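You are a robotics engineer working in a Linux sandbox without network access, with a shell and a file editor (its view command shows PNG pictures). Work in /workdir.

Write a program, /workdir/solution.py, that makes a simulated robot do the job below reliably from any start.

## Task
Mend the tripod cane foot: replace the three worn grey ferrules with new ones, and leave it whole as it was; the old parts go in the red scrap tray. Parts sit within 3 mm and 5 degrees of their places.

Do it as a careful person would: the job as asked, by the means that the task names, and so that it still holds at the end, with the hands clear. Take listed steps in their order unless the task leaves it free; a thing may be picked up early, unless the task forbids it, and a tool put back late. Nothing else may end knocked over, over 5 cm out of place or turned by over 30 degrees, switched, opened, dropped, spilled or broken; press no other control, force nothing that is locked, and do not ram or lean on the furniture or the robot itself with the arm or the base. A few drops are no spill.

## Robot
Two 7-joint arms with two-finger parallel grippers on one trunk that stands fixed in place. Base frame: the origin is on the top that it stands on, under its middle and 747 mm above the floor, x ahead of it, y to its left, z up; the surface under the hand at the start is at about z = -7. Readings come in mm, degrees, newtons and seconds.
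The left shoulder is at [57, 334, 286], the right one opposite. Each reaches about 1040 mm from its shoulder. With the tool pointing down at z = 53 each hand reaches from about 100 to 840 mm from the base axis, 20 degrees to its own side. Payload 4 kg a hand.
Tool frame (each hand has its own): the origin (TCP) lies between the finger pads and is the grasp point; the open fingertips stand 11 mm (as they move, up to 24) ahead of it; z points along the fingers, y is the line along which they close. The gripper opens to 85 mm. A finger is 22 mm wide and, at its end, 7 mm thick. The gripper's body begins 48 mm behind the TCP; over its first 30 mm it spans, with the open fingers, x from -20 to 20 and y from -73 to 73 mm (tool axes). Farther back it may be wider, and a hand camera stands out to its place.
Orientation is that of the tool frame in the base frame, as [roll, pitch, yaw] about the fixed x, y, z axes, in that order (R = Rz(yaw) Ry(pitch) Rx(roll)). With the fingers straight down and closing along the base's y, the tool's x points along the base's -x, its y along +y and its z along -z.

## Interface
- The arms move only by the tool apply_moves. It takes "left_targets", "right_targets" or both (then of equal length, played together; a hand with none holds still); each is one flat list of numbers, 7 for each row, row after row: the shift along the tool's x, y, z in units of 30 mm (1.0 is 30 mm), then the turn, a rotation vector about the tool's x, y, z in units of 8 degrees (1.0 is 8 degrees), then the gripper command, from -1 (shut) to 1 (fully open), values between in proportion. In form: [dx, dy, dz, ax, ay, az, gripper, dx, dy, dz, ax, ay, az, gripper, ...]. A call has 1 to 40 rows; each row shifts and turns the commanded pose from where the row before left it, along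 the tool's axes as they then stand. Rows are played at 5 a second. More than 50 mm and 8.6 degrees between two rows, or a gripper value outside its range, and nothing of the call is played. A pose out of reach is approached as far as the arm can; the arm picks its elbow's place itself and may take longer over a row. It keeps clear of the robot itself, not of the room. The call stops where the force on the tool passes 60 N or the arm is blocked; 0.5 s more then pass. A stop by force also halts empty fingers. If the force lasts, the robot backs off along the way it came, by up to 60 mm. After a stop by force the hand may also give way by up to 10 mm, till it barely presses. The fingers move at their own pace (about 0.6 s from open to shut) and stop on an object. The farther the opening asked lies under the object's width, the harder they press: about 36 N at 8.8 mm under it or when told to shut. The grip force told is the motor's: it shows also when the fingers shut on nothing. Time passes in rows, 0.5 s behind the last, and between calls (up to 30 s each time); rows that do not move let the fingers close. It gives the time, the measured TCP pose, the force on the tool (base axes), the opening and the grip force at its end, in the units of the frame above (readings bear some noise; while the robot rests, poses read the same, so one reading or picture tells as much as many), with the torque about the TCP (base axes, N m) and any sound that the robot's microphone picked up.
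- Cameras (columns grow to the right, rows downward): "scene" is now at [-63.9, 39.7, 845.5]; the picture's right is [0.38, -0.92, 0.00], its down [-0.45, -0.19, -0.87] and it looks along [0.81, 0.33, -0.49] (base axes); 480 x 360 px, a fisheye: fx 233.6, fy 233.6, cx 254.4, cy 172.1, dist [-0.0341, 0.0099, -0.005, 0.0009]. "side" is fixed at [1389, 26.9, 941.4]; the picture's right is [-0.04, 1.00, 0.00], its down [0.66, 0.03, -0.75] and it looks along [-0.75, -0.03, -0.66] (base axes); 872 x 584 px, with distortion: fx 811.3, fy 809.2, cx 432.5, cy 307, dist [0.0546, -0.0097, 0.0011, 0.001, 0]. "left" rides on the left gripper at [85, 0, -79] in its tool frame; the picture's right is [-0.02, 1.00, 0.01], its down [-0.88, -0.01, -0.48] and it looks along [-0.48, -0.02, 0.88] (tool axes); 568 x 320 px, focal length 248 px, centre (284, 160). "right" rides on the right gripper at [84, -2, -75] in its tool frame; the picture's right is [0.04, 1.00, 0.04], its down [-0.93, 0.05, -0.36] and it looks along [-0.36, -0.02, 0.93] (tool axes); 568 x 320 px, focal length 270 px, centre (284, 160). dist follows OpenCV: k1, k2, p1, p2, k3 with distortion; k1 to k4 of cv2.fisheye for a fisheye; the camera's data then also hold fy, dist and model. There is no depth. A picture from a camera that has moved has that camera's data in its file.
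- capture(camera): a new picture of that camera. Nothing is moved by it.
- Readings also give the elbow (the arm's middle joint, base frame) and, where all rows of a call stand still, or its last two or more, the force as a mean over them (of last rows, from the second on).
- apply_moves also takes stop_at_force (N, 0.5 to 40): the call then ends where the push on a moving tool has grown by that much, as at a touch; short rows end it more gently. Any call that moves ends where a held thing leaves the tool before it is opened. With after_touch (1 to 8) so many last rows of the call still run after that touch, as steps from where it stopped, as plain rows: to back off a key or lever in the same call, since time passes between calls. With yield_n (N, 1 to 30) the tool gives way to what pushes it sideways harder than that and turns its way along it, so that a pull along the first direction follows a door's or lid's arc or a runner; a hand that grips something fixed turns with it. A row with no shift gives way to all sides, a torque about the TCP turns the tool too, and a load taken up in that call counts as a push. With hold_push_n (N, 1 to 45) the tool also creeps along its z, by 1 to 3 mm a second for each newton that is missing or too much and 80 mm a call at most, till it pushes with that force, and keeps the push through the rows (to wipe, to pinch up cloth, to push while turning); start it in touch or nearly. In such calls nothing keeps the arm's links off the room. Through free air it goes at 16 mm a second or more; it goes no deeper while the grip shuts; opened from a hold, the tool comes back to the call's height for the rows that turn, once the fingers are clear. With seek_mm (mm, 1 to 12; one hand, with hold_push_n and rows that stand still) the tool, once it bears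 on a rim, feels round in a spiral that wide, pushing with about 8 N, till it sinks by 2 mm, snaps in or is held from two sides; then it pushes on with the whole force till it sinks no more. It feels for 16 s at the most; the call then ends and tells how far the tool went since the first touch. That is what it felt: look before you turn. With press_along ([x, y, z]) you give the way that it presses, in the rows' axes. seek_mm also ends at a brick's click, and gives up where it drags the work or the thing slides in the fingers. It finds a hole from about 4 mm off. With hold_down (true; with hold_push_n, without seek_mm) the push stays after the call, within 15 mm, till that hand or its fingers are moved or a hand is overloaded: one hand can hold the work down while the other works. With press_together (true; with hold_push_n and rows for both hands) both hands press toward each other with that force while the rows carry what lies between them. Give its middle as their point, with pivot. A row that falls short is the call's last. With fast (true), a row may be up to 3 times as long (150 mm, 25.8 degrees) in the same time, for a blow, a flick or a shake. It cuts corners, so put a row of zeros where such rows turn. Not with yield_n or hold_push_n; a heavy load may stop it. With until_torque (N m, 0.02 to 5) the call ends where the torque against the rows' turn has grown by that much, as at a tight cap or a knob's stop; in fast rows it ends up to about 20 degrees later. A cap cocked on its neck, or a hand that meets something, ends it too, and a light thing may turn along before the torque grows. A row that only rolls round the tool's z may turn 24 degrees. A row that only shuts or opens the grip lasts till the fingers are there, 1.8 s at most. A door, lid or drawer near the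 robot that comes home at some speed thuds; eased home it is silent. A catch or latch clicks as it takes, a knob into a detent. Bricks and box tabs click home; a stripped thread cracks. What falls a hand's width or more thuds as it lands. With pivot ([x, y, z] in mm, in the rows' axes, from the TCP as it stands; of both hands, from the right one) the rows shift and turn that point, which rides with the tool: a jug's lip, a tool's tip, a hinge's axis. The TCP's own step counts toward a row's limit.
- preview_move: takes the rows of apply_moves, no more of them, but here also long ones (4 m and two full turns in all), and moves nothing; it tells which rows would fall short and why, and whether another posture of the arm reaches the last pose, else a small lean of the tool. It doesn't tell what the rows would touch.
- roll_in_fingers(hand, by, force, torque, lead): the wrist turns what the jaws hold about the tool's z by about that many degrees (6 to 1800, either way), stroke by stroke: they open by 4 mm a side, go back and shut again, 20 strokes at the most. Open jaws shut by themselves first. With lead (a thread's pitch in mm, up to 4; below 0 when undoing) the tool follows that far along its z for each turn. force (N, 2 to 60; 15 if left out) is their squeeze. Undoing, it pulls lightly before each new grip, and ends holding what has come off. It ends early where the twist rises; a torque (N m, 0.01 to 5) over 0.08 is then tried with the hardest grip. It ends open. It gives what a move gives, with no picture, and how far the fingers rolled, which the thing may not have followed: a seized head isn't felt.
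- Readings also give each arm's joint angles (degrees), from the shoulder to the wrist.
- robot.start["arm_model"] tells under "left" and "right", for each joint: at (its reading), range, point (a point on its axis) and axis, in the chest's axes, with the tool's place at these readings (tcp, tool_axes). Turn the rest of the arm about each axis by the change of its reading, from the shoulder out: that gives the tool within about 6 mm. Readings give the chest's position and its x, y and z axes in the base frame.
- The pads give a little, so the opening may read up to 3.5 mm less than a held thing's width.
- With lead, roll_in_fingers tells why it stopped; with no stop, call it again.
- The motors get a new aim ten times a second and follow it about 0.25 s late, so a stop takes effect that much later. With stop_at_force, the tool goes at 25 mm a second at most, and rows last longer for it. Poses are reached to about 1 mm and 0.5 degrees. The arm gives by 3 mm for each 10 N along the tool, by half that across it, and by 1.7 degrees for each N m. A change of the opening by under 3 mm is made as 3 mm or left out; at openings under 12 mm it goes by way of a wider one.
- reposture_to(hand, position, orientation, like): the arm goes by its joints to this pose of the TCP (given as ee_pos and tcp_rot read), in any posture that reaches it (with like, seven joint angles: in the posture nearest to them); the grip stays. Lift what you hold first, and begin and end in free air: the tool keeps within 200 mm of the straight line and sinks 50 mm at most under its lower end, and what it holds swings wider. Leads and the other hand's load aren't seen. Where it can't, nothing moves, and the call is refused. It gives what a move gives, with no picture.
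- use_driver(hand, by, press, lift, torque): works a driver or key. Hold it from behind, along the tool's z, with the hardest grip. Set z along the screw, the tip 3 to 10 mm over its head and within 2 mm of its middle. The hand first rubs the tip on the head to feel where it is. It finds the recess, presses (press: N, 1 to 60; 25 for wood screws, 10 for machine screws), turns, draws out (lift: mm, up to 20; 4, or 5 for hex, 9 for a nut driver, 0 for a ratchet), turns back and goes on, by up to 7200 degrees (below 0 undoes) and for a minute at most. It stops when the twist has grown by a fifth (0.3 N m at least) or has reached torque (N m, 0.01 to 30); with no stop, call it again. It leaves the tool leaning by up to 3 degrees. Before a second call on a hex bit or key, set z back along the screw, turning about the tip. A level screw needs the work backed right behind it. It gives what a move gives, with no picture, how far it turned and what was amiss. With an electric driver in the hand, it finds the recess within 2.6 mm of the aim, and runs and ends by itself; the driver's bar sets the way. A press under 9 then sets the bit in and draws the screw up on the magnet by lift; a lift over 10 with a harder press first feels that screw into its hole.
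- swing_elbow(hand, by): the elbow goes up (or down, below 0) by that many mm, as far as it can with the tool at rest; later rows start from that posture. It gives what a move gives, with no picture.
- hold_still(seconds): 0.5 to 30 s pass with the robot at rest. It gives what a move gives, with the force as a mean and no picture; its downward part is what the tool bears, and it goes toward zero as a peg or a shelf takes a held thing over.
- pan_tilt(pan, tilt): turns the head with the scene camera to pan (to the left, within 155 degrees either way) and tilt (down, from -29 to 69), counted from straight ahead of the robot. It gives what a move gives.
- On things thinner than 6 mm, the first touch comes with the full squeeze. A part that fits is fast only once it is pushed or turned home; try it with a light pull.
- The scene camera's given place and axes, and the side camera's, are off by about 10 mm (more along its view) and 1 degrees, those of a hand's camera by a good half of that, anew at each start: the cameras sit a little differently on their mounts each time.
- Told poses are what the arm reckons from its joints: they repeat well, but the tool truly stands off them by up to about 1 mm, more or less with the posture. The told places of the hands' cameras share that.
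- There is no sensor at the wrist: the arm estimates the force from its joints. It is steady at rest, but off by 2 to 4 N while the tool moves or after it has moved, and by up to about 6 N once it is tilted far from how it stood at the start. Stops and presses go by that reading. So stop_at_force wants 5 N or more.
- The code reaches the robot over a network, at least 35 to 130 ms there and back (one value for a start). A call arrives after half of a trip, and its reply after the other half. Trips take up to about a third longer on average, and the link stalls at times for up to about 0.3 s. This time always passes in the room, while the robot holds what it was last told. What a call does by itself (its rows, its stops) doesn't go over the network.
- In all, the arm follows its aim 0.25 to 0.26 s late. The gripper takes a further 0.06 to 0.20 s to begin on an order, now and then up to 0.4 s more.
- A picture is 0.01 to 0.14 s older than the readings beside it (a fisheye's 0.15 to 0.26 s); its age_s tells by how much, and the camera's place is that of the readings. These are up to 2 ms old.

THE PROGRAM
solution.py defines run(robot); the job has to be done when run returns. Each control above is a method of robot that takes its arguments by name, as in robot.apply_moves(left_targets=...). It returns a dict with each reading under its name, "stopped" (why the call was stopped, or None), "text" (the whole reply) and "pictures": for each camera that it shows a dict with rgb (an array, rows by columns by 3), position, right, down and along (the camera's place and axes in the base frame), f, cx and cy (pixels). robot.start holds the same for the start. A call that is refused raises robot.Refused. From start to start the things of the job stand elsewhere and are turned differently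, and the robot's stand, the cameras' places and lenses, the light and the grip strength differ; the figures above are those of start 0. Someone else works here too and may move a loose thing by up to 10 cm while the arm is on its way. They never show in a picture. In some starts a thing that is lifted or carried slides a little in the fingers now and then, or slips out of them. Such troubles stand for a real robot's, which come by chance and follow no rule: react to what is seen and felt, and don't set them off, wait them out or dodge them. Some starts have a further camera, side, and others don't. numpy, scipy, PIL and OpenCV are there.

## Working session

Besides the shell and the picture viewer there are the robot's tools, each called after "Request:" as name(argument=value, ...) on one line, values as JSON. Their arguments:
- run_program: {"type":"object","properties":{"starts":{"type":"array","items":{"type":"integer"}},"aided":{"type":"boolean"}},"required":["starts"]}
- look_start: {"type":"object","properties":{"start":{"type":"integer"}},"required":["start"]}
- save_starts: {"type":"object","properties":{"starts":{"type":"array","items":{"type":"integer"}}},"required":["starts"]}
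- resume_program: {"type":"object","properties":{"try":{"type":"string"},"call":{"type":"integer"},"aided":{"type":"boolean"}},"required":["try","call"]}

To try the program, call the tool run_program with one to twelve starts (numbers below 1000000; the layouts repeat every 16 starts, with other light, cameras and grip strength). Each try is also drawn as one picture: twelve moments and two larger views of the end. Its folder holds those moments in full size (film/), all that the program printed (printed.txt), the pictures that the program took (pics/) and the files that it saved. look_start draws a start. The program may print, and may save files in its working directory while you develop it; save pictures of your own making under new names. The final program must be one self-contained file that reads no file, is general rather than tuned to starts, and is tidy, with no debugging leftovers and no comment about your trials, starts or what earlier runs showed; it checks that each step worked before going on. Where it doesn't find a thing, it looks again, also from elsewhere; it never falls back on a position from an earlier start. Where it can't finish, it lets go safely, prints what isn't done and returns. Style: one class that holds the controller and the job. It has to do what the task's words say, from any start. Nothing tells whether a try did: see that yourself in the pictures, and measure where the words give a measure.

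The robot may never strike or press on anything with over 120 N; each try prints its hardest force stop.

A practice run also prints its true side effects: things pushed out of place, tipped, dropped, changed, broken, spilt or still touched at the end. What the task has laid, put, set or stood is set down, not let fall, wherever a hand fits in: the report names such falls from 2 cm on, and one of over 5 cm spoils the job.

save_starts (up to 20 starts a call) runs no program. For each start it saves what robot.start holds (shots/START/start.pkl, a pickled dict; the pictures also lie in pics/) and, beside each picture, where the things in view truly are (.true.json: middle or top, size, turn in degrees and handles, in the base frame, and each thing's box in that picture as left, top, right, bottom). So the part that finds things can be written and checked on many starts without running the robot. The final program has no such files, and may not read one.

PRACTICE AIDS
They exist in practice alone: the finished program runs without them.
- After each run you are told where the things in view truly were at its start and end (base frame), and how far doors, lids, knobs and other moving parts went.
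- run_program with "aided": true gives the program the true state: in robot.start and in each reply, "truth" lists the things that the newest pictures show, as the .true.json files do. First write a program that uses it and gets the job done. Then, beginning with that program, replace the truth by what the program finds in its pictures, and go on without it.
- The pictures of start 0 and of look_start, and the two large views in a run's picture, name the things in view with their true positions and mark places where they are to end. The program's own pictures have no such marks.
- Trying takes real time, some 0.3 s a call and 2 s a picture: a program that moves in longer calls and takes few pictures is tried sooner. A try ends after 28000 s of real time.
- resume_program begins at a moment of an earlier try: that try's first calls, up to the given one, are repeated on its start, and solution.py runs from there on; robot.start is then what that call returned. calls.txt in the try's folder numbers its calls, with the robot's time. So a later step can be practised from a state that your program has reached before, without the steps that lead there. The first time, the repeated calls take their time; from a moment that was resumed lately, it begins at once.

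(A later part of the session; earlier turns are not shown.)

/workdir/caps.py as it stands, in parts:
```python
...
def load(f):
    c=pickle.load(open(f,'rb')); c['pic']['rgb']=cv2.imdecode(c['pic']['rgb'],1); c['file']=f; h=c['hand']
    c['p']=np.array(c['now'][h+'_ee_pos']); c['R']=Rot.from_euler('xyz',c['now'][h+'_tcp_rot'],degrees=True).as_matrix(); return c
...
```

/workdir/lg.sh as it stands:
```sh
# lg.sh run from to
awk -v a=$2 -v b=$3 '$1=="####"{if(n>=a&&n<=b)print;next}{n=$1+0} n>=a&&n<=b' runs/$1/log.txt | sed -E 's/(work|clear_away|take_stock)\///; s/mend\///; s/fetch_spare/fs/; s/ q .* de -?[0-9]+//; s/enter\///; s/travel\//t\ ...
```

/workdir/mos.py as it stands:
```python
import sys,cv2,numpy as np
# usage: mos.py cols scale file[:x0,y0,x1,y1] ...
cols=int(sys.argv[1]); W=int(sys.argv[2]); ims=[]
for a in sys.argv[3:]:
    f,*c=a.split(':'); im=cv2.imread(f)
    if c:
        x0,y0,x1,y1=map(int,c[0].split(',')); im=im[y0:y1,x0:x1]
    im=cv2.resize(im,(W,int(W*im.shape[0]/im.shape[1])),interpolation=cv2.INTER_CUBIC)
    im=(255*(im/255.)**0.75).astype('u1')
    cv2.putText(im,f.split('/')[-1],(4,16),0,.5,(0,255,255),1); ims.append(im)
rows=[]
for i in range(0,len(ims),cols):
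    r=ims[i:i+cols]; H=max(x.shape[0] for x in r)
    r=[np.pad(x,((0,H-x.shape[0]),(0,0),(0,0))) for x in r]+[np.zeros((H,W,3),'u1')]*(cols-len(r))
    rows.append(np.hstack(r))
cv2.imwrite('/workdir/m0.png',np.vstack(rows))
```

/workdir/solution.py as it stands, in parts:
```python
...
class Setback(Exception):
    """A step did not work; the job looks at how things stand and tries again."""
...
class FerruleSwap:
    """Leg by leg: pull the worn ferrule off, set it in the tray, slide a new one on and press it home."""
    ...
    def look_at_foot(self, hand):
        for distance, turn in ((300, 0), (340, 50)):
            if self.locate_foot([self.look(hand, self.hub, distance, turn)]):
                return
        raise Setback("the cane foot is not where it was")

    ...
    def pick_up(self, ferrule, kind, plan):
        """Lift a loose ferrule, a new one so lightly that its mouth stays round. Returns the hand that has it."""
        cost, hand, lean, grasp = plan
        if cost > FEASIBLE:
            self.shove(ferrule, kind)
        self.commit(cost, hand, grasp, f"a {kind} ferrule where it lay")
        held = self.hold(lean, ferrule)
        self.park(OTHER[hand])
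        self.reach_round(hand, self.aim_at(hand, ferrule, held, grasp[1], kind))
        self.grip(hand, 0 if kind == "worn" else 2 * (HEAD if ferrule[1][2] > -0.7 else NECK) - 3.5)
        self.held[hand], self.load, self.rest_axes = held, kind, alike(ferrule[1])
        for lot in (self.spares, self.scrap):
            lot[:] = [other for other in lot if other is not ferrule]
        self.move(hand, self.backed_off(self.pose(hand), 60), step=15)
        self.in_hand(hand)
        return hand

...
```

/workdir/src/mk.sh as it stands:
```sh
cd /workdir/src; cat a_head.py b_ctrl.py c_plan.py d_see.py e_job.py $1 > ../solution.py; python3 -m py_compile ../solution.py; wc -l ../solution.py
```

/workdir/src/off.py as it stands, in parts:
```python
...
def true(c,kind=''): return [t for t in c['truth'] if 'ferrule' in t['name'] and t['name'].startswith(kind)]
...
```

View /workdir/m0.png

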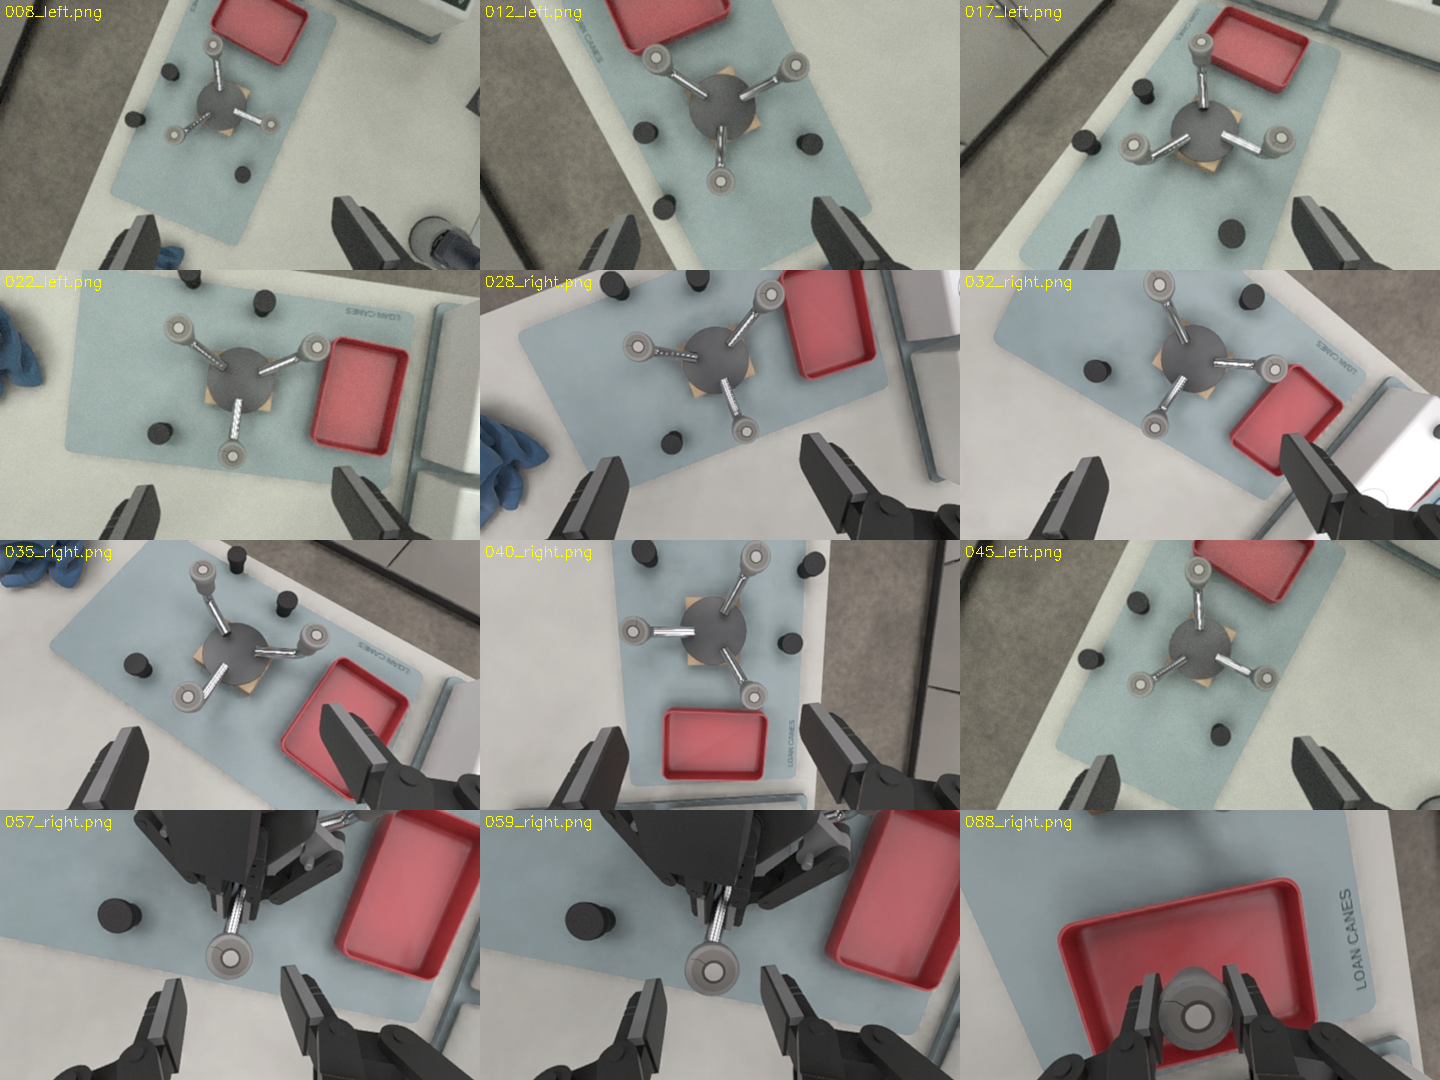

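```bash
cd /workdir/runs/024_start6403; python3 -c "
import cv2;print(cv2.imread('film/01_44s.png').shape)"; python3 /workdir/mos.py 3 480 film/01_44s.png:270,60,420,170 film/02_83s.png:270,60,420,170 film/03_107s.png:270,60,420,170 film/04_149s.png:270,60,420,170 film/05_209s.png:270,60,420,170 pics/108_right.png pics/110_right.png pics/128_left.png pics/131_left.png; grep -n "capture\|see" ../023_start4803/log.txt | head -0; cd /workdir; sh lg.sh 023_start4803 160 170;  python3 - <<'E'
import json,glob
for s in (3,):
    for f in glob.glob(f'/workdir/shots/{s}/**/*.true.json',recursive=True)[:4]:
        d=json.load(open(f)); d=d if isinstance(d,list) else d.get('things',d)
        print(f,[(t['name'],t.get('centre'),t.get('size'),t.get('turn')) for t in d if 'new' in t['name'] or 'repair' in t['name']])
E
```

```text
(400, 640, 3)
160 t256 discard/set_down/let_go/grip r p 631 -147 47 r 180 -50 15 F -1 -2 1 w 46 0  
161 t257 discard/set_down/let_go/move r p 615 -150 83 r 180 -50 15 F 0 -2 -0 w 46 0  
162 t259 fs/look_at_foot/look/park/move r p 570 -163 239 r 180 -50 15 F 0 -2 0 w 46 0  
163 t269 fs/look_at_foot/look/park r p 470 -370 270 r 180 -20 20 F 0 0 -0 w 46 0  
164 t272 fs/look_at_foot/look/t/move l p 503 66 317 r -180 -20 -47 F 2 2 -1 w 33 0  
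165 fs/look_at_foot/look/see left 
166 t275 fs/pick_up/aim_at/t/move l p 664 41 181 r 180 -20 -60 F 2 -0 -1 w 50 0  
167 fs/pick_up/aim_at/see left 
168 t276 fs/pick_up/aim_at/move l p 674 28 93 r 180 -20 -60 F 2 0 -1 w 50 0  
169 fs/pick_up/aim_at/see left 
#### Setback: a new ferrule is not where it was
170 t280 park/t/move l p 470 370 270 r -180 -20 -20 F 2 1 -0 w 50 0  
/workdir/shots/3/pics/000_side.true.json [('new black ferrule', [678.0, 20.0, 27.0], [34.0, 34.0, 37.0], None), ('new black ferrule', [686.0, 138.0, 27.0], [34.0, 34.0, 37.0], None), ('new black ferrule', [444.0, 110.0, 27.0], [34.0, 34.0, 37.0], None), ('cane repair board', [556.0, 17.0, 19.0], [540.0, 300.0, 40.0], None)]
/workdir/shots/3/pics/000_scene.true.json [('new black ferrule', [678.0, 20.0, 27.0], [34.0, 34.0, 37.0], None), ('new black ferrule', [686.0, 138.0, 27.0], [34.0, 34.0, 37.0], None), ('new black ferrule', [444.0, 110.0, 27.0], [34.0, 34.0, 37.0], None), ('cane repair board', [556.0, 17.0, 19.0], [540.0, 300.0, 40.0], None)]
/workdir/shots/3/pics/000_right.true.json [('new black ferrule', [678.0, 20.0, 27.0], [34.0, 34.0, 37.0], None), ('new black ferrule', [686.0, 138.0, 27.0], [34.0, 34.0, 37.0], None), ('new black ferrule', [444.0, 110.0, 27.0], [34.0, 34.0, 37.0], None), ('cane repair board', [556.0, 17.0, 19.0], [540.0, 300.0, 40.0], None)]
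/workdir/shots/3/pics/000_left.true.json [('new black ferrule', [678.0, 20.0, 27.0], [34.0, 34.0, 37.0], None), ('new black ferrule', [686.0, 138.0, 27.0], [34.0, 34.0, 37.0], None), ('new black ferrule', [444.0, 110.0, 27.0], [34.0, 34.0, 37.0], None), ('cane repair board', [556.0, 17.0, 19.0], [540.0, 300.0, 40.0], None)]
```

View /workdir/m0.png

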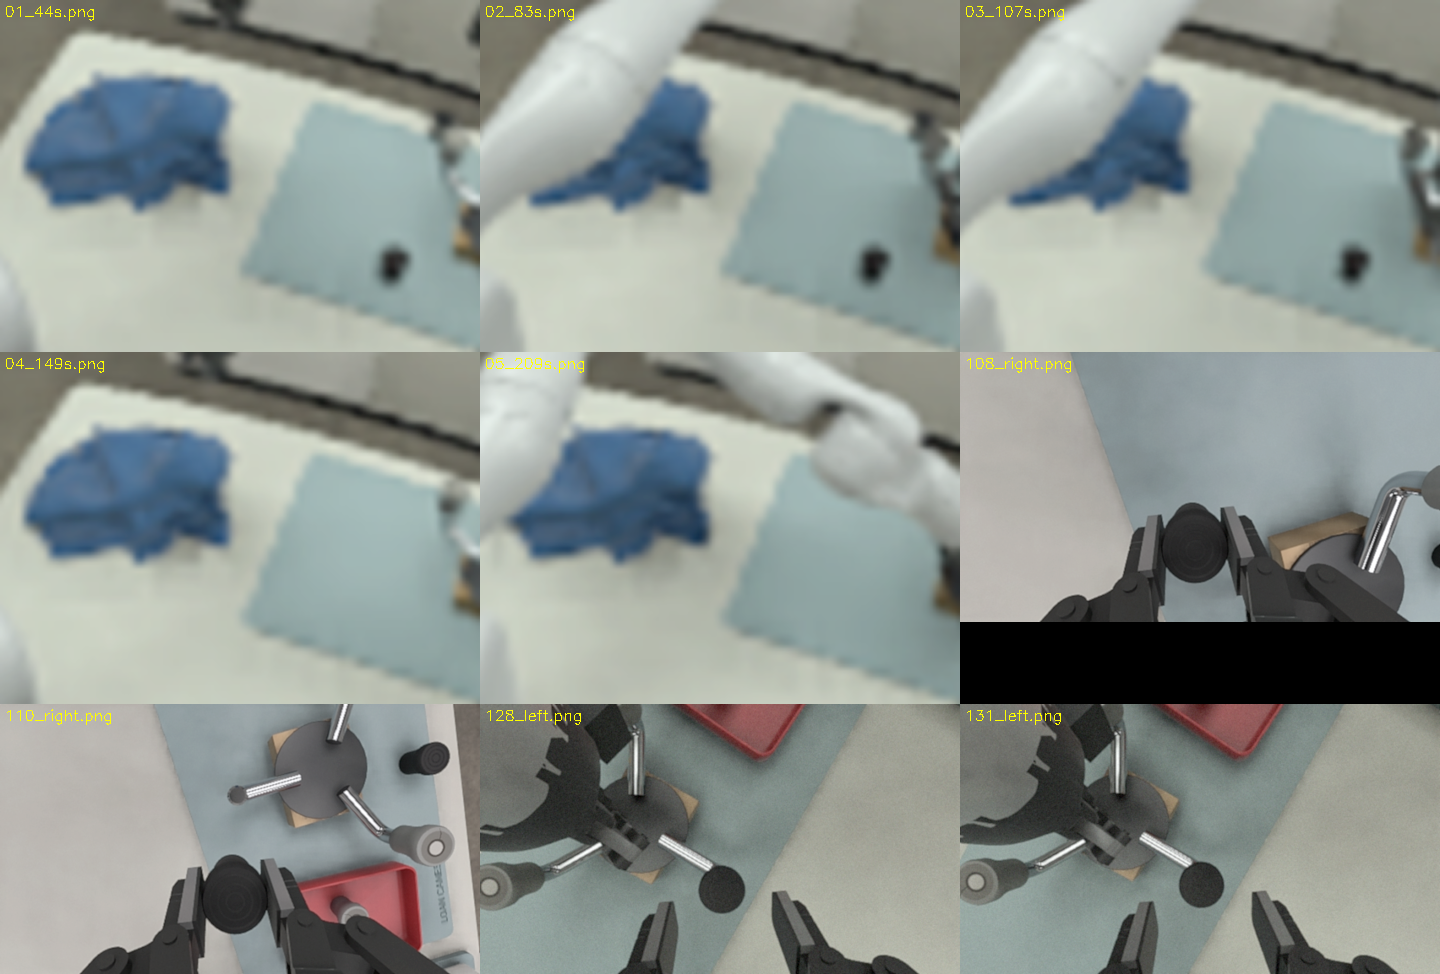

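```bash
cd /workdir; cp solution.py src/old/clean_024.py; cat > src/z_one.py <<'E'
_mend = FerruleSwap.mend
def _one(self, leg):
    _mend(self, leg); self.look_at_foot("left"); self.tries["look"] = 9; raise Setback("test ends")
FerruleSwap.mend = _one
E
sh src/mk.sh "z_dev.py z_one.py"
```

```text
1342 ../solution.py
```

Request:
run_program(starts=[6403], aided=true)

```text
start 6403: the program ran to its end; ended at 219 s after 135 calls; force stops 0; side effects: qc new1 on the floor; picture: runs/025_start6403/film.png
truly, at the start (base frame, mm): new black ferrule middle [678.0, 20.0, 27.0], turned -23.0 degrees; new black ferrule middle [686.0, 138.0, 27.0], turned 102.0 degrees; new black ferrule middle [444.0, 110.0, 27.0], turned 158.0 degrees; worn grey ferrule middle [617.0, -55.0, 97.0], turned 100.0 degrees; worn grey ferrule middle [588.0, 107.0, 97.0], turned 100.0 degrees; worn grey ferrule middle [463.0, 0.0, 97.0], turned 100.0 degrees; scrap top [590.0, -166.0, 13.0], turned -83.0 degrees; tripod cane foot middle [533.0, 13.0, 58.0], turned 100.0 degrees; muscle stimulator middle [401.0, -382.0, 57.0], turned 10.0 degrees; cane repair board middle [556.0, 17.0, 19.0], turned 100.0 degrees; red scrap tray middle [590.0, -166.0, 24.0], turned -83.0 degrees; blue shorts middle [468.0, 448.0, 32.0], its own corners (two of the hem, then the upper outer ends) [[520.0, 449.0, 0.0], [492.0, 565.0, 0.0], [383.0, 558.0, 4.0], [385.0, 407.0, 2.0]], the middle of its top edge [436.0, 522.0, 0.0], 19% lying open; suction unit middle [656.0, -335.0, 57.0], turned 10.0 degrees
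truly, at the end (base frame, mm): new black ferrule middle [463.0, 2.0, 97.0], turned -57.0 degrees; new black ferrule middle [637.0, 162.0, -725.0], turned 89.0 degrees; new black ferrule middle [444.0, 110.0, 27.0], turned 158.0 degrees; worn grey ferrule middle [617.0, -55.0, 97.0], turned 100.0 degrees; worn grey ferrule middle [589.0, 107.0, 97.0], turned 100.0 degrees; worn grey ferrule middle [587.0, -151.0, 31.0], turned 161.0 degrees; scrap top [590.0, -166.0, 13.0], turned -83.0 degrees; muscle stimulator middle [401.0, -382.0, 57.0], turned 10.0 degrees; blue shorts middle [468.0, 448.0, 32.0], its own corners (two of the hem, then the upper outer ends) [[520.0, 449.0, 0.0], [492.0, 565.0, 0.0], [383.0, 558.0, 4.0], [385.0, 407.0, 2.0]], the middle of its top edge [436.0, 522.0, 0.0], 19% lying open; green lead middle [534.0, -444.0, 12.0]; electrotherapy board middle [545.0, -447.0, 4.0], turned 10.0 degrees; suction unit middle [656.0, -335.0, 57.0], turned 10.0 degrees; yellow lead middle [540.0, -498.0, 13.0]; black lead middle [568.0, -522.0, 14.0]; red lead middle [559.0, -528.0, 12.0]; green plug middle [319.0, -487.0, 16.0], turned 100.0 degrees
134 Setback: test ends
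135 Not done: 2 of the legs lack a new ferrule that is pressed home; 2 of the worn ferrules are not in the scrap tray
135 end ['new', 'worn', 'worn'] cpu 4
```

```bash
cd /workdir; cp src/old/clean_024.py solution.py; grep -n "heard" runs/025_start6403/log.txt | cut -c1-220; sh lg.sh 025_start6403 34 84 150; python3 - <<'E'
import pickle,glob
for f in sorted(glob.glob('/workdir/runs/025_start6403/cap_*.pkl')):
    d=pickle.load(open(f,'rb'))
    print(d['n'],round(d['now']['clock']),[(t['centre'],t['tilt'],t.get('yaw')) for t in d['truth'] if 'new' in t['name'] and t['centre'][1]>120])
E
```

```text
55:57 t101 work/_one/mend/pull_off/nudge l p 505.5 10.3 66.4 r 166 34 3 F -6 0 42 w 16.1 43 | r p 462.4 -0.2 136.2 r -180 -20 30 F 1 1 1 w 33.9 43  ['heard: pop, thud']
118:120 t194 work/_one/mend/press_home/nudge l p 464.1 -0.2 141.8 r -180 -21 -45 F -2 2 37 w 0.0 33 | r p 583.9 29.1 67.9 r 179 -10 90 F -6 -5 34 w 0.0 33  ['heard: snap']
34 t67 _one/pull_off/team_up/look_at_foot/look/t/move l p 514 77 317 r -180 -20 -48 F 0 -0 0 w 85 0  
35 _one/pull_off/team_up/look_at_foot/look/see left 
36 t70 _one/pull_off/t/move l p 526 49 243 r 163 6 -18 F -2 -2 1 w 33 0  
37 t72 _one/pull_off/t/move l p 513 14 99 r 168 33 3 F -1 -1 -0 w 33 0  
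38 t73 _one/pull_off/reach_round/move l p 513 14 100 r 168 33 3 F -2 -1 0 w 33 0  
39 t77 _one/pull_off/reach_round/feel l p 503 11 68 r 168 34 4 F -4 -2 1 w 33 0  
40 t78 _one/pull_off/reach_round/move l p 504 10 68 r 168 34 4 F -2 -2 1 w 33 0  
41 t79 _one/pull_off/grip l p 504 10 68 r 168 34 4 F -2 -2 0 w 16 42  
42 t83 _one/pull_off/aim_at/t/move r p 450 -5 180 r 180 -20 30 F 1 -1 0 w 50 0  
43 t84 _one/pull_off/aim_at/t/elb r p 450 -6 180 r -180 -20 30 F 1 -0 2 w 50 0  
44 _one/pull_off/aim_at/see right 
45 t85 _one/pull_off/aim_at/move r p 454 -4 156 r 180 -20 30 F -0 0 2 w 50 0  
46 _one/pull_off/aim_at/see right 
47 t86 _one/pull_off/reach_round/move r p 456 -4 144 r 180 -20 30 F -0 0 1 w 50 0  
48 t90 _one/pull_off/reach_round/feel r p 461 -0 112 r 180 -20 30 F -1 -1 2 w 50 0  
49 t90 _one/pull_off/reach_round/move r p 462 -1 112 r -180 -20 30 F -1 -1 1 w 50 0  
50 t92 _one/pull_off/grip r p 461 -0 113 r -180 -20 30 F -2 -1 1 w 33 43  
51 t93 _one/pull_off/nudge l p 504 10 69 r 168 34 4 F -3 -2 4 w 16 43 | r p 461 -1 113 r -180 -20 30 F -1 -2 -5 w 33 43  
52 t94 _one/pull_off/nudge l p 504 9 69 r 168 34 4 F -5 -4 11 w 16 42 | r p 462 -1 114 r -180 -20 30 F -1 -0 -13 w 33 43  
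53 t95 _one/pull_off/nudge l p 504 9 70 r 168 34 4 F -5 -2 17 w 16 43 | r p 462 -1 115 r -180 -19 30 F 2 1 -21 w 33 43  
54 t96 _one/pull_off/nudge l p 504 9 70 r 168 34 4 F -8 -2 26 w 16 43 | r p 463 -1 116 r -179 -19 30 F 2 1 -26 w 33 43  
55 t98 _one/pull_off/nudge l p 504 9 70 r 167 34 4 F -9 -1 34 w 16 43 | r p 463 -1 116 r -179 -19 30 F 3 2 -32 w 33 43  
56 t99 _one/pull_off/nudge l p 504 9 70 r 167 34 3 F -9 -2 40 w 16 42 | r p 463 -1 116 r -179 -19 30 F 4 4 -38 w 33 42  
57 t101 _one/pull_off/nudge l p 505 10 66 r 166 34 3 F -6 0 42 w 16 43 | r p 462 -0 136 r -180 -20 30 F 1 1 1 w 33 43  ['heard: pop, thud']
58 t102 _one/pull_off/unload/nudge l p 505 10 66 r 167 34 3 F -0 -5 21 w 16 43  
59 t103 _one/pull_off/unload/nudge l p 504 11 66 r 167 33 3 F 0 -5 7 w 16 43  
60 t104 _one/pull_off/unload/nudge l p 504 11 66 r 167 33 3 F 2 -4 2 w 16 43  
61 t106 _one/pull_off/move r p 463 0 158 r 180 -20 30 F 1 -1 -1 w 33 43  
62 t107 _one/pull_off/move r p 455 -4 208 r 180 -20 30 F -0 -0 -0 w 33 42  
63 t109 _one/pull_off/let_go/grip l p 504 12 66 r 167 34 3 F -3 -1 -1 w 34 0  
64 t110 _one/pull_off/let_go/move l p 514 18 103 r 168 33 4 F -4 -2 -0 w 34 0  
65 t113 _one/discard/set_down/park/t/move l p 488 277 245 r 172 -7 -12 F -1 -1 0 w 34 0  
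66 t115 _one/discard/set_down/park/t/move l p 470 370 270 r 180 -20 -20 F -0 -1 0 w 34 0  
67 t117 _one/discard/set_down/t/move r p 548 -124 188 r -179 -18 72 F -1 1 -1 w 33 42  
68 t118 _one/discard/set_down/t/elb r p 548 -124 188 r -180 -18 72 F 1 -1 0 w 33 43  
69 t120 _one/discard/set_down/t/move r p 586 -160 100 r -180 -20 90 F 0 -1 1 w 33 43  
70 _one/discard/set_down/see right 
71 t122 _one/discard/set_down/move r p 587 -151 86 r 180 -20 90 F -0 -1 0 w 33 43  
72 t126 _one/discard/set_down/feel r p 587 -152 47 r 180 -20 90 F 1 -1 2 w 33 43 row 18 (right hand): touch 
73 t127 _one/discard/set_down/let_go/grip r p 587 -152 47 r 180 -20 90 F 1 -1 2 w 45 0  
74 t128 _one/discard/set_down/let_go/move r p 587 -160 86 r 180 -20 90 F -2 -1 0 w 45 0  
75 t131 _one/fs/look_at_foot/look/park/t/move r p 502 -316 245 r 180 -17 39 F 0 2 1 w 45 0  
76 t133 _one/fs/look_at_foot/look/park/t/move r p 469 -369 270 r -180 -20 20 F 1 -1 1 w 45 0  
77 t136 _one/fs/look_at_foot/look/t/move l p 514 78 317 r -180 -20 -47 F 1 -1 -2 w 34 0  
78 _one/fs/look_at_foot/look/see left 
79 t139 _one/fs/pick_up/aim_at/t/move l p 666 42 180 r 180 -20 -60 F -1 -2 2 w 50 0  
80 _one/fs/pick_up/aim_at/see left 
81 t141 _one/fs/pick_up/aim_at/move l p 672 28 91 r 180 -20 -60 F -1 -2 2 w 50 0  
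82 _one/fs/pick_up/aim_at/see left 
83 t142 _one/fs/pick_up/reach_round/move l p 674 27 77 r 180 -20 -60 F -1 -1 1 w 50 0  
84 t145 _one/fs/pick_up/reach_round/feel l p 677 21 45 r 180 -20 -60 F -1 -2 1 w 50 0  
6 21 [([686.0, 138.0, 27.0], 0, 102.0)]
9 25 [([686.0, 138.0, 27.0], 0, 102.0)]
11 28 [([686.0, 138.0, 27.0], 0, 102.0)]
13 30 [([686.0, 138.0, 27.0], 0, 102.0)]
17 36 [([686.0, 138.0, 27.0], 0, 102.0)]
22 46 [([686.0, 138.0, 27.0], 0, 102.0)]
24 49 [([686.0, 138.0, 27.0], 0, 102.0)]
27 52 [([686.0, 138.0, 27.0], 0, 102.0)]
31 58 [([686.0, 138.0, 27.0], 0, 102.0)]
35 67 [([686.0, 138.0, 27.0], 0, 102.0)]
44 84 [([686.0, 138.0, 27.0], 0, 102.0)]
46 85 [([686.0, 138.0, 27.0], 0, 102.0)]
70 120 [([637.0, 162.0, -725.0], 82, 89.0)]
78 136 [([637.0, 162.0, -725.0], 82, 89.0)]
80 139 [([637.0, 162.0, -725.0], 82, 89.0)]
82 141 [([637.0, 162.0, -725.0], 82, 89.0)]
88 149 [([637.0, 162.0, -725.0], 82, 89.0)]
90 152 [([637.0, 162.0, -725.0], 82, 89.0)]
92 153 [([637.0, 162.0, -725.0], 82, 89.0)]
102 171 [([637.0, 162.0, -725.0], 82, 89.0)]
109 182 [([637.0, 162.0, -725.0], 82, 89.0)]
111 183 [([637.0, 162.0, -725.0], 82, 89.0)]
134 216 [([637.0, 162.0, -725.0], 82, 89.0)]
```

```bash
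cd /workdir; grep -H "thud" runs/01[4-9]_*/log.txt runs/023_*/log.txt | sed -E 's/runs\///; s/\/log.txt//; s/work\/mend\///; s/ q .* de -?[0-9]+//' | cut -c1-190; echo; grep -H "left the tool" runs/01[4-9]_*/log.txt runs/02[0-3]_*/log.txt | grep -v "####" | grep -v "/grip " | sed -E 's/runs\///; s/\/log.txt//; s/work\/mend\///; s/ q .* de -?[0-9]+//' | cut -c1-190; echo; for r in runs/01[0-4]_*; do echo -n "$(basename $r): "; grep -E "(pick_up|fetch[a-z_]*|take[a-z_]*)/grip" $r/log.txt 2>/dev/null| sed -E 's/.* w ([0-9.]+) ([0-9-]+).*/\1:\2/' | tr '\n' ' '; echo; done
```

```text
015_start1600:181 t287 slide_on/travel/move l p 559.0 115.6 237.6 r -180 -20 -55 F 3 -0 0 w 29.2 0 stopped in row 9 (left hand): the held thing left the tool ['heard: thud']
018_start3202:199 t318 work/slide_on/travel/move l p 552.0 15.8 179.3 r 180 -19 -70 F 1 2 1 w 30.4 0 stopped in row 8 (left hand): the held thing left the tool ['heard: thud']

015_start1600:181 t287 slide_on/travel/move l p 559.0 115.6 237.6 r -180 -20 -55 F 3 -0 0 w 29.2 0 stopped in row 9 (left hand): the held thing left the tool ['heard: thud']
018_start3202:199 t318 work/slide_on/travel/move l p 552.0 15.8 179.3 r 180 -19 -70 F 1 2 1 w 30.4 0 stopped in row 8 (left hand): the held thing left the tool ['heard: thud']
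021_start3205:93 t167 tidy/pick_up/move r p 493.0 -127.6 102.3 r -180 20 -15 F 0 -1 -0 w 0.0 43 stopped in row 4 (right hand): the held thing left the tool 
022_start3202:86 t152 slide_on/travel/move r p 518.2 189.4 137.0 r -180 -20 75 F -1 -1 2 w 30.1 0 stopped in row 2 (right hand): the held thing left the tool 
022_start3208:451 t1087 fetch_spare/set_down/feel l p 421.4 132.7 26.6 r -180 -8 -90 F -0 1 2 w 30.8 2 stopped in row 18 (left hand): the held thing left the tool 
022_start3208:466 t1109 fetch_spare/set_down/feel l p 423.1 131.4 26.9 r -180 -8 -90 F 2 0 5 w 30.4 3 stopped in row 16 (left hand): the held thing left the tool 
023_start4800:263 t428 slide_on/travel/move l p 588.9 120.7 185.4 r 180 -19 -57 F -0 -0 0 w 30.0 4 stopped in row 7 (left hand): the held thing left the tool 
023_start4802:86 t147 slide_on/travel/move r p 516.3 190.9 130.7 r 180 -20 75 F 3 -3 -2 w 31.7 0 stopped in row 2 (right hand): the held thing left the tool 
023_start4802:328 t517 slide_on/travel/move l p 545.7 111.0 178.9 r -180 -19 -76 F 1 -2 -0 w 30.4 0 stopped in row 5 (left hand): the held thing left the tool 

010_start14: 
011_start14: 
012_start14: 
013_start14: 
014_start1: 
014_start10: 
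014_start12: 
014_start4: 
014_start5: 
014_start9: 
```

```bash
cd /workdir; for r in runs/00[5-9]_* runs/01[0-3]_*; do echo "== $r $(wc -l < $r/printed.txt) $(ls $r | grep -v cap_ | tr '\n' ' ')"; done; for r in runs/01[0-3]_*; do echo "== $r"; grep -E "grip|slide|fit|put" $r/log.txt | grep -v see | sed -E 's/ q .* de -?[0-9]+//; s/\.[0-9] / /g' | cut -c1-120 | sed -n 4,22p; done 2>/dev/null | head -70
```

```text
== runs/005_start14 53 calls.txt film film.png pics printed.txt solution.py 
== runs/006_start0 4 calls.txt film film.png pics printed.txt solution.py 
== runs/007_start14 32 calls.txt film film.png pics printed.txt solution.py 
== runs/008_start14 11 calls.txt film film.png pics printed.txt solution.py 
== runs/009_start14 36 calls.txt film film.png pics printed.txt solution.py 
== runs/010_start14 43 calls.txt film film.png pics printed.txt solution.py 
== runs/011_start14 31 calls.txt film film.png pics printed.txt solution.py 
== runs/012_start14 24 calls.txt film film.png pics printed.txt solution.py 
== runs/013_start14 1 cal.pkl calls.txt film film.png log.txt pics printed.txt solution.py 
== runs/010_start14
== runs/011_start14
== runs/012_start14
== runs/013_start14
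72 t134 discard/set_down/let_go/grip l p 511 -245 41 r -180 -30 -90 F 0 2 -0 w 46 1  
75 t139 slide_on/aim_at/travel/move l p 417 58 175 r -180 -20 -90 F -0 -0 -3 w 50 0  
77 t141 slide_on/aim_at/move l p 417 40 81 r 180 -20 -90 F -2 1 -2 w 50 0  
79 t142 slide_on/aim_at/move l p 416 38 72 r 180 -20 -90 F -2 -1 -2 w 50 0  
80 t146 slide_on/aim_at/feel l p 417 32 36 r -180 -20 -90 F -0 -0 0 w 50 0  
81 t146 slide_on/aim_at/move l p 417 32 38 r 180 -20 -90 F -0 0 -0 w 50 0  
82 t148 slide_on/grip l p 417 32 38 r 180 -20 -90 F -0 1 0 w 31 2  
84 t150 slide_on/move l p 416 43 97 r 180 -20 -90 F 0 0 -2 w 31 2  
86 t152 slide_on/travel/move l p 545 28 277 r -180 -20 -90 F -1 1 -1 w 31 2  
88 t155 slide_on/travel/move l p 451 34 178 r -180 -20 -90 F 1 1 0 w 31 2  
90 t157 slide_on/move l p 452 -38 141 r 180 -20 -90 F -1 1 -2 w 32 11  
92 t158 slide_on/move l p 453 -39 141 r 180 -20 -90 F -1 0 -3 w 33 17  
94 t159 slide_on/move l p 453 -39 137 r 180 -20 -90 F 0 0 -1 w 33 17  
95 t160 slide_on/feel l p 452 -39 129 r -180 -20 -90 F 1 -1 -1 w 33 17  
96 t162 slide_on/feel l p 453 -39 121 r 180 -20 -90 F 0 -0 -2 w 33 18  
97 t163 slide_on/feel l p 453 -39 109 r 180 -20 -90 F 0 -1 -1 w 33 17  
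98 t165 slide_on/let_go/grip l p 453 -39 109 r 180 -20 -90 F 0 -0 -1 w 50 0  
99 t166 slide_on/let_go/move l p 453 -31 149 r 180 -20 -90 F -1 -0 -2 w 50 0  
111 t190 press_home/grip l p 453 -39 108 r 180 -10 -60 F -1 2 -1 w 34 87  
```

```bash
cd /workdir; cut -c1-170 runs/010_start14/printed.txt | head -30; echo ==; cut -c1-170 runs/011_start14/printed.txt | head -20; echo; sh lg.sh 023_start4804 82 98 130
```

```text
go left t 43.5 [571.1, -107.9, 59.5] [179.5, 36.3, 114.5] F [1.9, -1.0, 5.7] T [-0.36, -0.24, 0.01] w 15.9 86.4  
go right t 44.9 [586.9, -143.9, 172.8] [179.8, 19.9, -65.4] F [0.9, -0.2, -1.3] T [0.02, 0.22, 0.05] w 33.5 87.0  
go left t 46.0 [571.1, -108.0, 59.5] [179.6, 36.2, 114.5] F [2.0, -0.9, 2.1] T [-0.41, -0.28, 0.0] w 15.9 86.9  
go left t 47.6 [571.2, -107.9, 59.6] [179.3, 36.1, 114.4] F [0.1, 0.7, -0.2] T [-0.1, -0.06, 0.02] w 32.0 0.0  
go right t 48.6 [607.4, -194.1, 192.6] [179.8, 20.1, -65.5] F [-0.3, 0.2, 0.4] T [-0.23, 0.04, 0.07] w 33.5 86.8  
go left t 50.3 [570.2, -107.3, 156.4] [-179.9, 35.1, 114.9] F [-0.1, 1.0, -0.9] T [-0.2, 0.1, -0.06] w 32.0 0.0  
go left t 54.9 [450.0, 251.0, 249.7] [179.9, 0.1, -30.0] F [-1.0, -0.9, -0.9] T [0.06, -0.25, 0.16] w 32.0 0.0  
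      [('new ', [672.0, 155.0, 22.0], 0), ('new ', [564.0, 78.0, 22.0], 0), ('new ', [417.0, 30.0, 22.0], 0), ('worn', [607.0, -193.0, 178.0], 2), ('worn', [602.0, 19.0, 
[ 588.12177826 -145.03778516  111.        ]
go right t 57.1 [515.4, -236.6, 169.6] [-179.6, 19.9, -17.8] F [2.2, 0.0, -0.5] T [-0.03, 0.48, 0.04] w 33.5 86.6  
[405.0, -505.2, 451.1]
go right t 59.0 [514.2, -236.8, 52.6] [179.5, 19.9, -18.0] F [0.6, -1.3, 1.5] T [0.11, 0.12, -0.06] w 33.5 86.5  
touch right t 61.6 [514.1, -235.9, 41.4] [179.6, 20.0, -18.0] F [0.4, -0.1, 1.7] T [0.0, 0.11, 0.05] w 33.5 86.8 stopped in row 9 (right hand): the force on the tool chan
      [('new ', [672.0, 155.0, 22.0], 0), ('new ', [564.0, 78.0, 22.0], 0), ('new ', [417.0, 30.0, 22.0], 0), ('worn', [513.0, -235.0, 27.0], 2), ('worn', [602.0, 19.0, 9
go right t 62.9 [514.2, -236.0, 41.3] [179.6, 20.0, -18.0] F [0.5, -0.3, 1.2] T [-0.03, 0.08, 0.06] w 50.4 0.1  
go right t 65.1 [514.2, -236.5, 191.7] [179.7, 19.9, -18.0] F [0.5, -1.7, 0.3] T [0.19, 0.15, -0.1] w 50.4 0.1  
      [('new ', [672.0, 155.0, 22.0], 0), ('new ', [564.0, 78.0, 22.0], 0), ('new ', [417.0, 30.0, 22.0], 0), ('worn', [514.0, -236.0, 26.0], 0), ('worn', [602.0, 19.0, 9
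go right t 69.0 [417.2, 30.5, 190.9] [-179.8, 0.1, 100.0] F [0.6, -1.3, 0.4] T [0.17, 0.15, -0.01] w 56.4 0.1  
[447.0, -276.0, 442.0]
go right t 70.5 [417.1, 29.8, 82.5] [-179.8, 0.0, 99.8] F [-0.2, -1.6, 0.9] T [0.08, 0.04, 0.09] w 56.4 0.0  
go right t 72.3 [417.3, 30.2, 36.8] [179.8, 0.1, 100.3] F [0.2, 0.4, 1.7] T [-0.16, 0.24, -0.02] w 56.4 0.1  
go right t 74.5 [417.6, 30.4, 38.8] [179.7, 0.0, 100.3] F [-1.1, -2.1, 3.9] T [-0.03, 0.04, 0.11] w 18.0 78.4  
go right t 75.9 [416.8, 29.9, 177.6] [179.7, 0.0, 100.4] F [1.0, -0.5, -0.8] T [-0.01, 0.21, -0.02] w 18.0 78.6  
      [('new ', [672.0, 155.0, 22.0], 0), ('new ', [564.0, 78.0, 22.0], 0), ('new ', [416.0, 30.0, 161.0], 1), ('worn', [514.0, -236.0, 26.0], 0), ('worn', [602.0, 19.0, 
go right t 79.2 [587.8, -146.0, 170.0] [179.9, -0.1, 19.7] F [-0.8, -0.6, 0.5] T [-0.07, -0.01, 0.14] w 18.0 78.7  
go right t 80.0 [588.2, -144.3, 146.4] [180.0, -0.2, 19.8] F [-0.8, -1.5, 0.5] T [0.12, -0.17, -0.04] w 18.0 79.4  
      [('new ', [672.0, 155.0, 22.0], 0), ('new ', [564.0, 78.0, 22.0], 0), ('new ', [588.0, -144.0, 130.0], 0), ('worn', [514.0, -236.0, 26.0], 0), ('worn', [602.0, 19.0
touch right t 82.6 [588.2, -144.6, 134.4] [180.0, -0.1, 19.8] F [-0.1, -0.7, 2.3] T [0.05, 0.13, 0.03] w 18.0 78.4 stopped in row 9 (right hand): the force on the tool ch
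      [('new ', [672.0, 155.0, 22.0], 0), ('new ', [564.0, 78.0, 22.0], 0), ('new ', [588.0, -144.0, 118.0], 0), ('worn', [514.0, -236.0, 26.0], 0), ('worn', [602.0, 19.0
push right t 84.1 [588.4, -144.5, 134.4] [180.0, -0.2, 19.8] F [-1.1, -1.6, 7.4] T [0.05, 0.18, 0.05] w 18.0 78.3  
==
w36 right t 73.7 [417.0, 30.0, 36.8] [179.8, 0.1, 100.3] F [-0.2, -1.5, 1.0] T [0.08, 0.07, 0.1] w 36.4 0.0  
w32 right t 75.3 [417.1, 30.0, 37.1] [179.8, 0.0, 100.3] F [-0.2, -1.5, 1.1] T [0.08, 0.05, 0.1] w 31.2 3.0  
w28 right t 76.8 [417.1, 30.0, 37.2] [179.8, 0.0, 100.3] F [-0.2, -1.6, 1.7] T [0.09, 0.05, 0.1] w 28.8 4.9  
w24 right t 78.7 [417.1, 30.0, 36.8] [179.8, 0.1, 100.3] F [-0.2, -1.7, 1.8] T [0.11, 0.11, 0.26] w 25.2 12.4  
w40 right t 80.3 [417.1, 30.0, 36.8] [179.8, 0.1, 100.3] F [0.0, -1.7, 1.4] T [0.11, 0.12, 0.27] w 40.0 0.0  
w31 right t 81.8 [417.1, 30.0, 37.0] [179.8, 0.1, 100.3] F [-0.1, -1.7, 2.0] T [0.11, 0.12, 0.26] w 31.6 1.9  
go right t 83.3 [417.1, 29.3, 177.7] [179.7, -0.2, 100.3] F [-0.7, -0.9, -1.9] T [-0.09, -0.07, 0.0] w 31.6 2.1  
      [('new ', [672.0, 155.0, 22.0], 0), ('new ', [564.0, 78.0, 22.0], 0), ('new ', [416.0, 30.0, 163.0], 0), ('worn', [514.0, -236.0, 26.0], 0), ('worn', [602.0, 19.0, 
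go right t 88.4 [587.9, -145.2, 171.1] [179.9, 0.2, -65.4] F [-1.2, 0.4, 0.4] T [-0.19, -0.19, -0.03] w 31.6 2.1  
go right t 89.2 [588.0, -145.5, 146.3] [-179.8, -0.5, -64.7] F [-0.1, -0.3, 2.4] T [-0.05, 0.03, 0.06] w 31.6 2.1  
go left t 90.3 [450.3, 250.8, 249.9] [179.9, 0.1, -29.9] F [-1.3, -0.6, -1.2] T [0.02, -0.28, 0.14] w 0.0 68.7  
go left t 94.9 [535.1, -33.8, 170.2] [-179.8, 20.0, 115.1] F [-0.5, -0.2, -2.0] T [-0.1, -0.05, -0.11] w 0.0 68.3  
go left t 96.5 [536.3, -32.6, 70.8] [179.7, 20.0, 114.7] F [-0.1, -0.9, -0.6] T [0.05, 0.0, 0.07] w 0.0 68.6  
touch left t 98.6 [535.9, -32.9, 63.8] [179.8, 20.0, 114.7] F [-0.7, -0.9, -1.0] T [0.12, -0.03, 0.13] w 0.0 76.7 stopped in row 7 (left hand): the force on the tool chan
hold left t 99.8 [536.7, -33.7, 63.4] [179.7, 20.2, 114.7] F [-7.9, 4.5, 20.4] T [0.32, 0.17, 0.18] w 0.0 76.7  
hold left t 101.0 [536.6, -33.6, 63.3] [179.4, 20.6, 114.6] F [-8.1, 5.0, 28.5] T [0.34, 0.2, 0.14] w 0.0 76.6  
hold left t 102.4 [536.4, -33.6, 63.3] [179.1, 20.9, 114.5] F [-6.2, 3.9, 31.9] T [0.32, 0.05, 0.14] w 0.0 76.7  
hold left t 103.6 [536.3, -33.5, 63.3] [179.0, 21.3, 114.4] F [-4.4, 1.0, 32.0] T [0.21, 0.02, 0.11] w 0.0 76.2  
      [('new ', [672.0, 155.0, 22.0], 0), ('new ', [564.0, 78.0, 22.0], 0), ('new ', [587.0, -145.0, 131.0], 1), ('worn', [514.0, -236.0, 26.0], 0), ('worn', [602.0, 19.0
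touch right t 108.6 [588.2, -145.5, 108.4] [-179.7, -0.5, -64.7] F [0.9, 0.0, 4.9] T [-0.17, 0.11, 0.07] w 34.0 15.3  

82 t153 fs/pick_up/reach_round/feel l p 500 152 38 r -180 -20 -75 F 1 1 3 w 50 0  
83 t154 fs/pick_up/reach_round/move l p 499 152 39 r 180 -20 -75 F 1 1 2 w 50 0  
84 t155 fs/pick_up/grip l p 499 152 40 r -180 -20 -75 F 1 1 5 w 31 2  
85 t156 fs/pick_up/move l p 496 162 98 r -180 -20 -75 F 1 1 0 w 31 2  
86 fs/pick_up/in_hand/see left 
87 t159 slide_on/t/move l p 391 13 176 r 180 -19 -104 F 1 2 1 w 31 2  
88 slide_on/see left 
89 t161 slide_on/move l p 377 -34 144 r 180 -19 -104 F 1 2 1 w 31 2  
90 slide_on/in_hand/see left 
91 t162 slide_on/move l p 377 -34 141 r 180 -19 -104 F 1 1 2 w 31 2  
92 t164 slide_on/feel l p 377 -35 133 r 180 -18 -104 F 1 1 2 w 31 1  
93 t165 slide_on/feel l p 377 -34 125 r 180 -18 -104 F 1 0 2 w 34 8  
94 t167 slide_on/feel l p 377 -34 112 r 180 -18 -104 F 1 1 2 w 34 9  
95 t168 slide_on/let_go/grip l p 377 -34 112 r 180 -18 -104 F 1 1 2 w 49 0  
96 t169 slide_on/let_go/move l p 379 -27 152 r 180 -18 -104 F 1 1 -1 w 49 0  
97 t172 press_home/team_up/look_at_foot/look/park/t/move l p 427 188 225 r -180 -14 -59 F 1 -1 0 w 49 0  
98 t174 press_home/team_up/look_at_foot/look/park/t/move l p 470 369 269 r 180 -20 -20 F 1 -1 2 w 49 0  
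```

```bash
cd /workdir; sh src/mk.sh "z_dev.py z_one.py"; sed -i 's/else NECK) - 3.5)/else NECK) - 8)/' solution.py; grep -n "else NECK)" solution.py
```

```text
1342 ../solution.py
1054:        self.grip(hand, 0 if kind == "worn" else 2 * (HEAD if ferrule[1][2] > -0.7 else NECK) - 8)
```

Request:
run_program(starts=[4802,4811], aided=true)

```text
start 4802: the program ran to its end; ended at 206 s after 128 calls; force stops 0; side effects: none; picture: runs/026_start4802/film.png
truly, at the start (base frame, mm): new black ferrule middle [591.0, 38.0, 22.0], turned -86.0 degrees; new black ferrule middle [612.0, 143.0, 22.0], turned -34.0 degrees; new black ferrule middle [522.0, 208.0, 22.0], turned -110.0 degrees; worn grey ferrule middle [546.0, -115.0, 92.0], turned 94.0 degrees; worn grey ferrule middle [534.0, 48.0, 92.0], turned 94.0 degrees; worn grey ferrule middle [398.0, -43.0, 92.0], turned 94.0 degrees; scrap top [487.0, -210.0, 8.0], turned -93.0 degrees; tripod cane foot middle [469.0, -38.0, 53.0], turned 94.0 degrees; red scrap tray middle [487.0, -210.0, 19.0], turned -93.0 degrees; cane repair board middle [493.0, -37.0, 14.0], turned 94.0 degrees; suction unit middle [554.0, -398.0, 52.0], turned 4.0 degrees; muscle stimulator middle [294.0, -417.0, 52.0], turned 4.0 degrees; blue shorts middle [453.0, 401.0, 27.0], its own corners (two of the hem, then the upper outer ends) [[504.0, 396.0, -5.0], [489.0, 515.0, -5.0], [380.0, 520.0, -1.0], [365.0, 369.0, -3.0]], the middle of its top edge [429.0, 478.0, -5.0], 19% lying open
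truly, at the end (base frame, mm): new black ferrule middle [591.0, 39.0, 22.0], turned -86.0 degrees; new black ferrule middle [612.0, 144.0, 22.0], turned -34.0 degrees; new black ferrule middle [399.0, -41.0, 92.0], turned -98.0 degrees; worn grey ferrule middle [545.0, -116.0, 92.0], turned 93.0 degrees; worn grey ferrule middle [537.0, 48.0, 92.0], turned 93.0 degrees; worn grey ferrule middle [485.0, -221.0, 26.0], turned 48.0 degrees; scrap top [487.0, -209.0, 8.0], turned -93.0 degrees; suction unit middle [554.0, -398.0, 52.0], turned 4.0 degrees; blue shorts middle [453.0, 401.0, 27.0], its own corners (two of the hem, then the upper outer ends) [[504.0, 396.0, -5.0], [489.0, 515.0, -5.0], [380.0, 520.0, -1.0], [365.0, 369.0, -3.0]], the middle of its top edge [429.0, 478.0, -5.0], 19% lying open; muscle stimulator middle [294.0, -417.0, 52.0], turned 4.0 degrees; green lead middle [434.0, -502.0, 7.0]; electrotherapy board middle [430.0, -497.0, -1.0], turned 4.0 degrees; red scrap tray middle [487.0, -209.0, 19.0], turned -93.0 degrees; yellow lead middle [424.0, -532.0, 7.0]; black lead middle [430.0, -579.0, 9.0]; green plug middle [662.0, -479.0, 11.0], turned -81.0 degrees
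127 Setback: test ends
128 Not done: 2 of the legs lack a new ferrule that is pressed home; 2 of the worn ferrules are not in the scrap tray
128 end ['new', 'worn', 'worn'] cpu 4

start 4811: the program ran to its end; ended at 197 s after 119 calls; force stops 0; side effects: none; picture: runs/026_start4811/film.png
truly, at the start (base frame, mm): new black ferrule middle [700.0, 115.0, 23.0], turned 144.0 degrees; new black ferrule middle [666.0, 54.0, 23.0], turned 138.0 degrees; new black ferrule middle [428.0, 212.0, 23.0], turned -64.0 degrees; worn grey ferrule middle [590.0, -56.0, 93.0], turned 86.0 degrees; worn grey ferrule middle [601.0, 107.0, 93.0], turned 86.0 degrees; worn grey ferrule middle [454.0, 36.0, 93.0], turned 86.0 degrees; scrap top [506.0, -151.0, 8.0], turned -94.0 degrees; tripod cane foot middle [525.0, 31.0, 53.0], turned 86.0 degrees; blue shorts middle [571.0, 468.0, 27.0], its own corners (two of the hem, then the upper outer ends) [[621.0, 456.0, -4.0], [623.0, 575.0, -4.0], [516.0, 596.0, -1.0], [480.0, 449.0, -3.0]], the middle of its top edge [558.0, 548.0, -4.0], 19% lying open; muscle stimulator middle [298.0, -319.0, 53.0], turned -4.0 degrees; cane repair board middle [549.0, 29.0, 14.0], turned 86.0 degrees; red scrap tray middle [506.0, -151.0, 19.0], turned -94.0 degrees; suction unit middle [558.0, -338.0, 53.0], turned -4.0 degrees
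truly, at the end (base frame, mm): new black ferrule middle [700.0, 116.0, 23.0], turned 144.0 degrees; new black ferrule middle [666.0, 54.0, 23.0], turned 138.0 degrees; new black ferrule middle [454.0, 36.0, 93.0], turned -64.0 degrees; worn grey ferrule middle [590.0, -56.0, 93.0], turned 86.0 degrees; worn grey ferrule middle [601.0, 108.0, 93.0], turned 86.0 degrees; worn grey ferrule middle [507.0, -132.0, 27.0], turned 56.0 degrees; scrap top [507.0, -150.0, 8.0], turned -94.0 degrees; suction unit middle [558.0, -338.0, 53.0], turned -4.0 degrees; green lead middle [422.0, -416.0, 7.0]; electrotherapy board middle [421.0, -418.0, -1.0], turned -4.0 degrees; blue shorts middle [571.0, 468.0, 27.0], its own corners (two of the hem, then the upper outer ends) [[621.0, 456.0, -4.0], [623.0, 575.0, -4.0], [516.0, 596.0, -1.0], [480.0, 449.0, -3.0]], the middle of its top edge [558.0, 548.0, -4.0], 19% lying open; yellow lead middle [408.0, -456.0, 7.0]; muscle stimulator middle [298.0, -319.0, 53.0], turned -4.0 degrees; black lead middle [419.0, -487.0, 13.0]; red lead middle [419.0, -498.0, 7.0]; blue lead middle [413.0, -540.0, 7.0]
118 Setback: test ends
119 Not done: 2 of the legs lack a new ferrule that is pressed home; 2 of the worn ferrules are not in the scrap tray
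119 end ['new', 'worn', 'worn'] cpu 4
```

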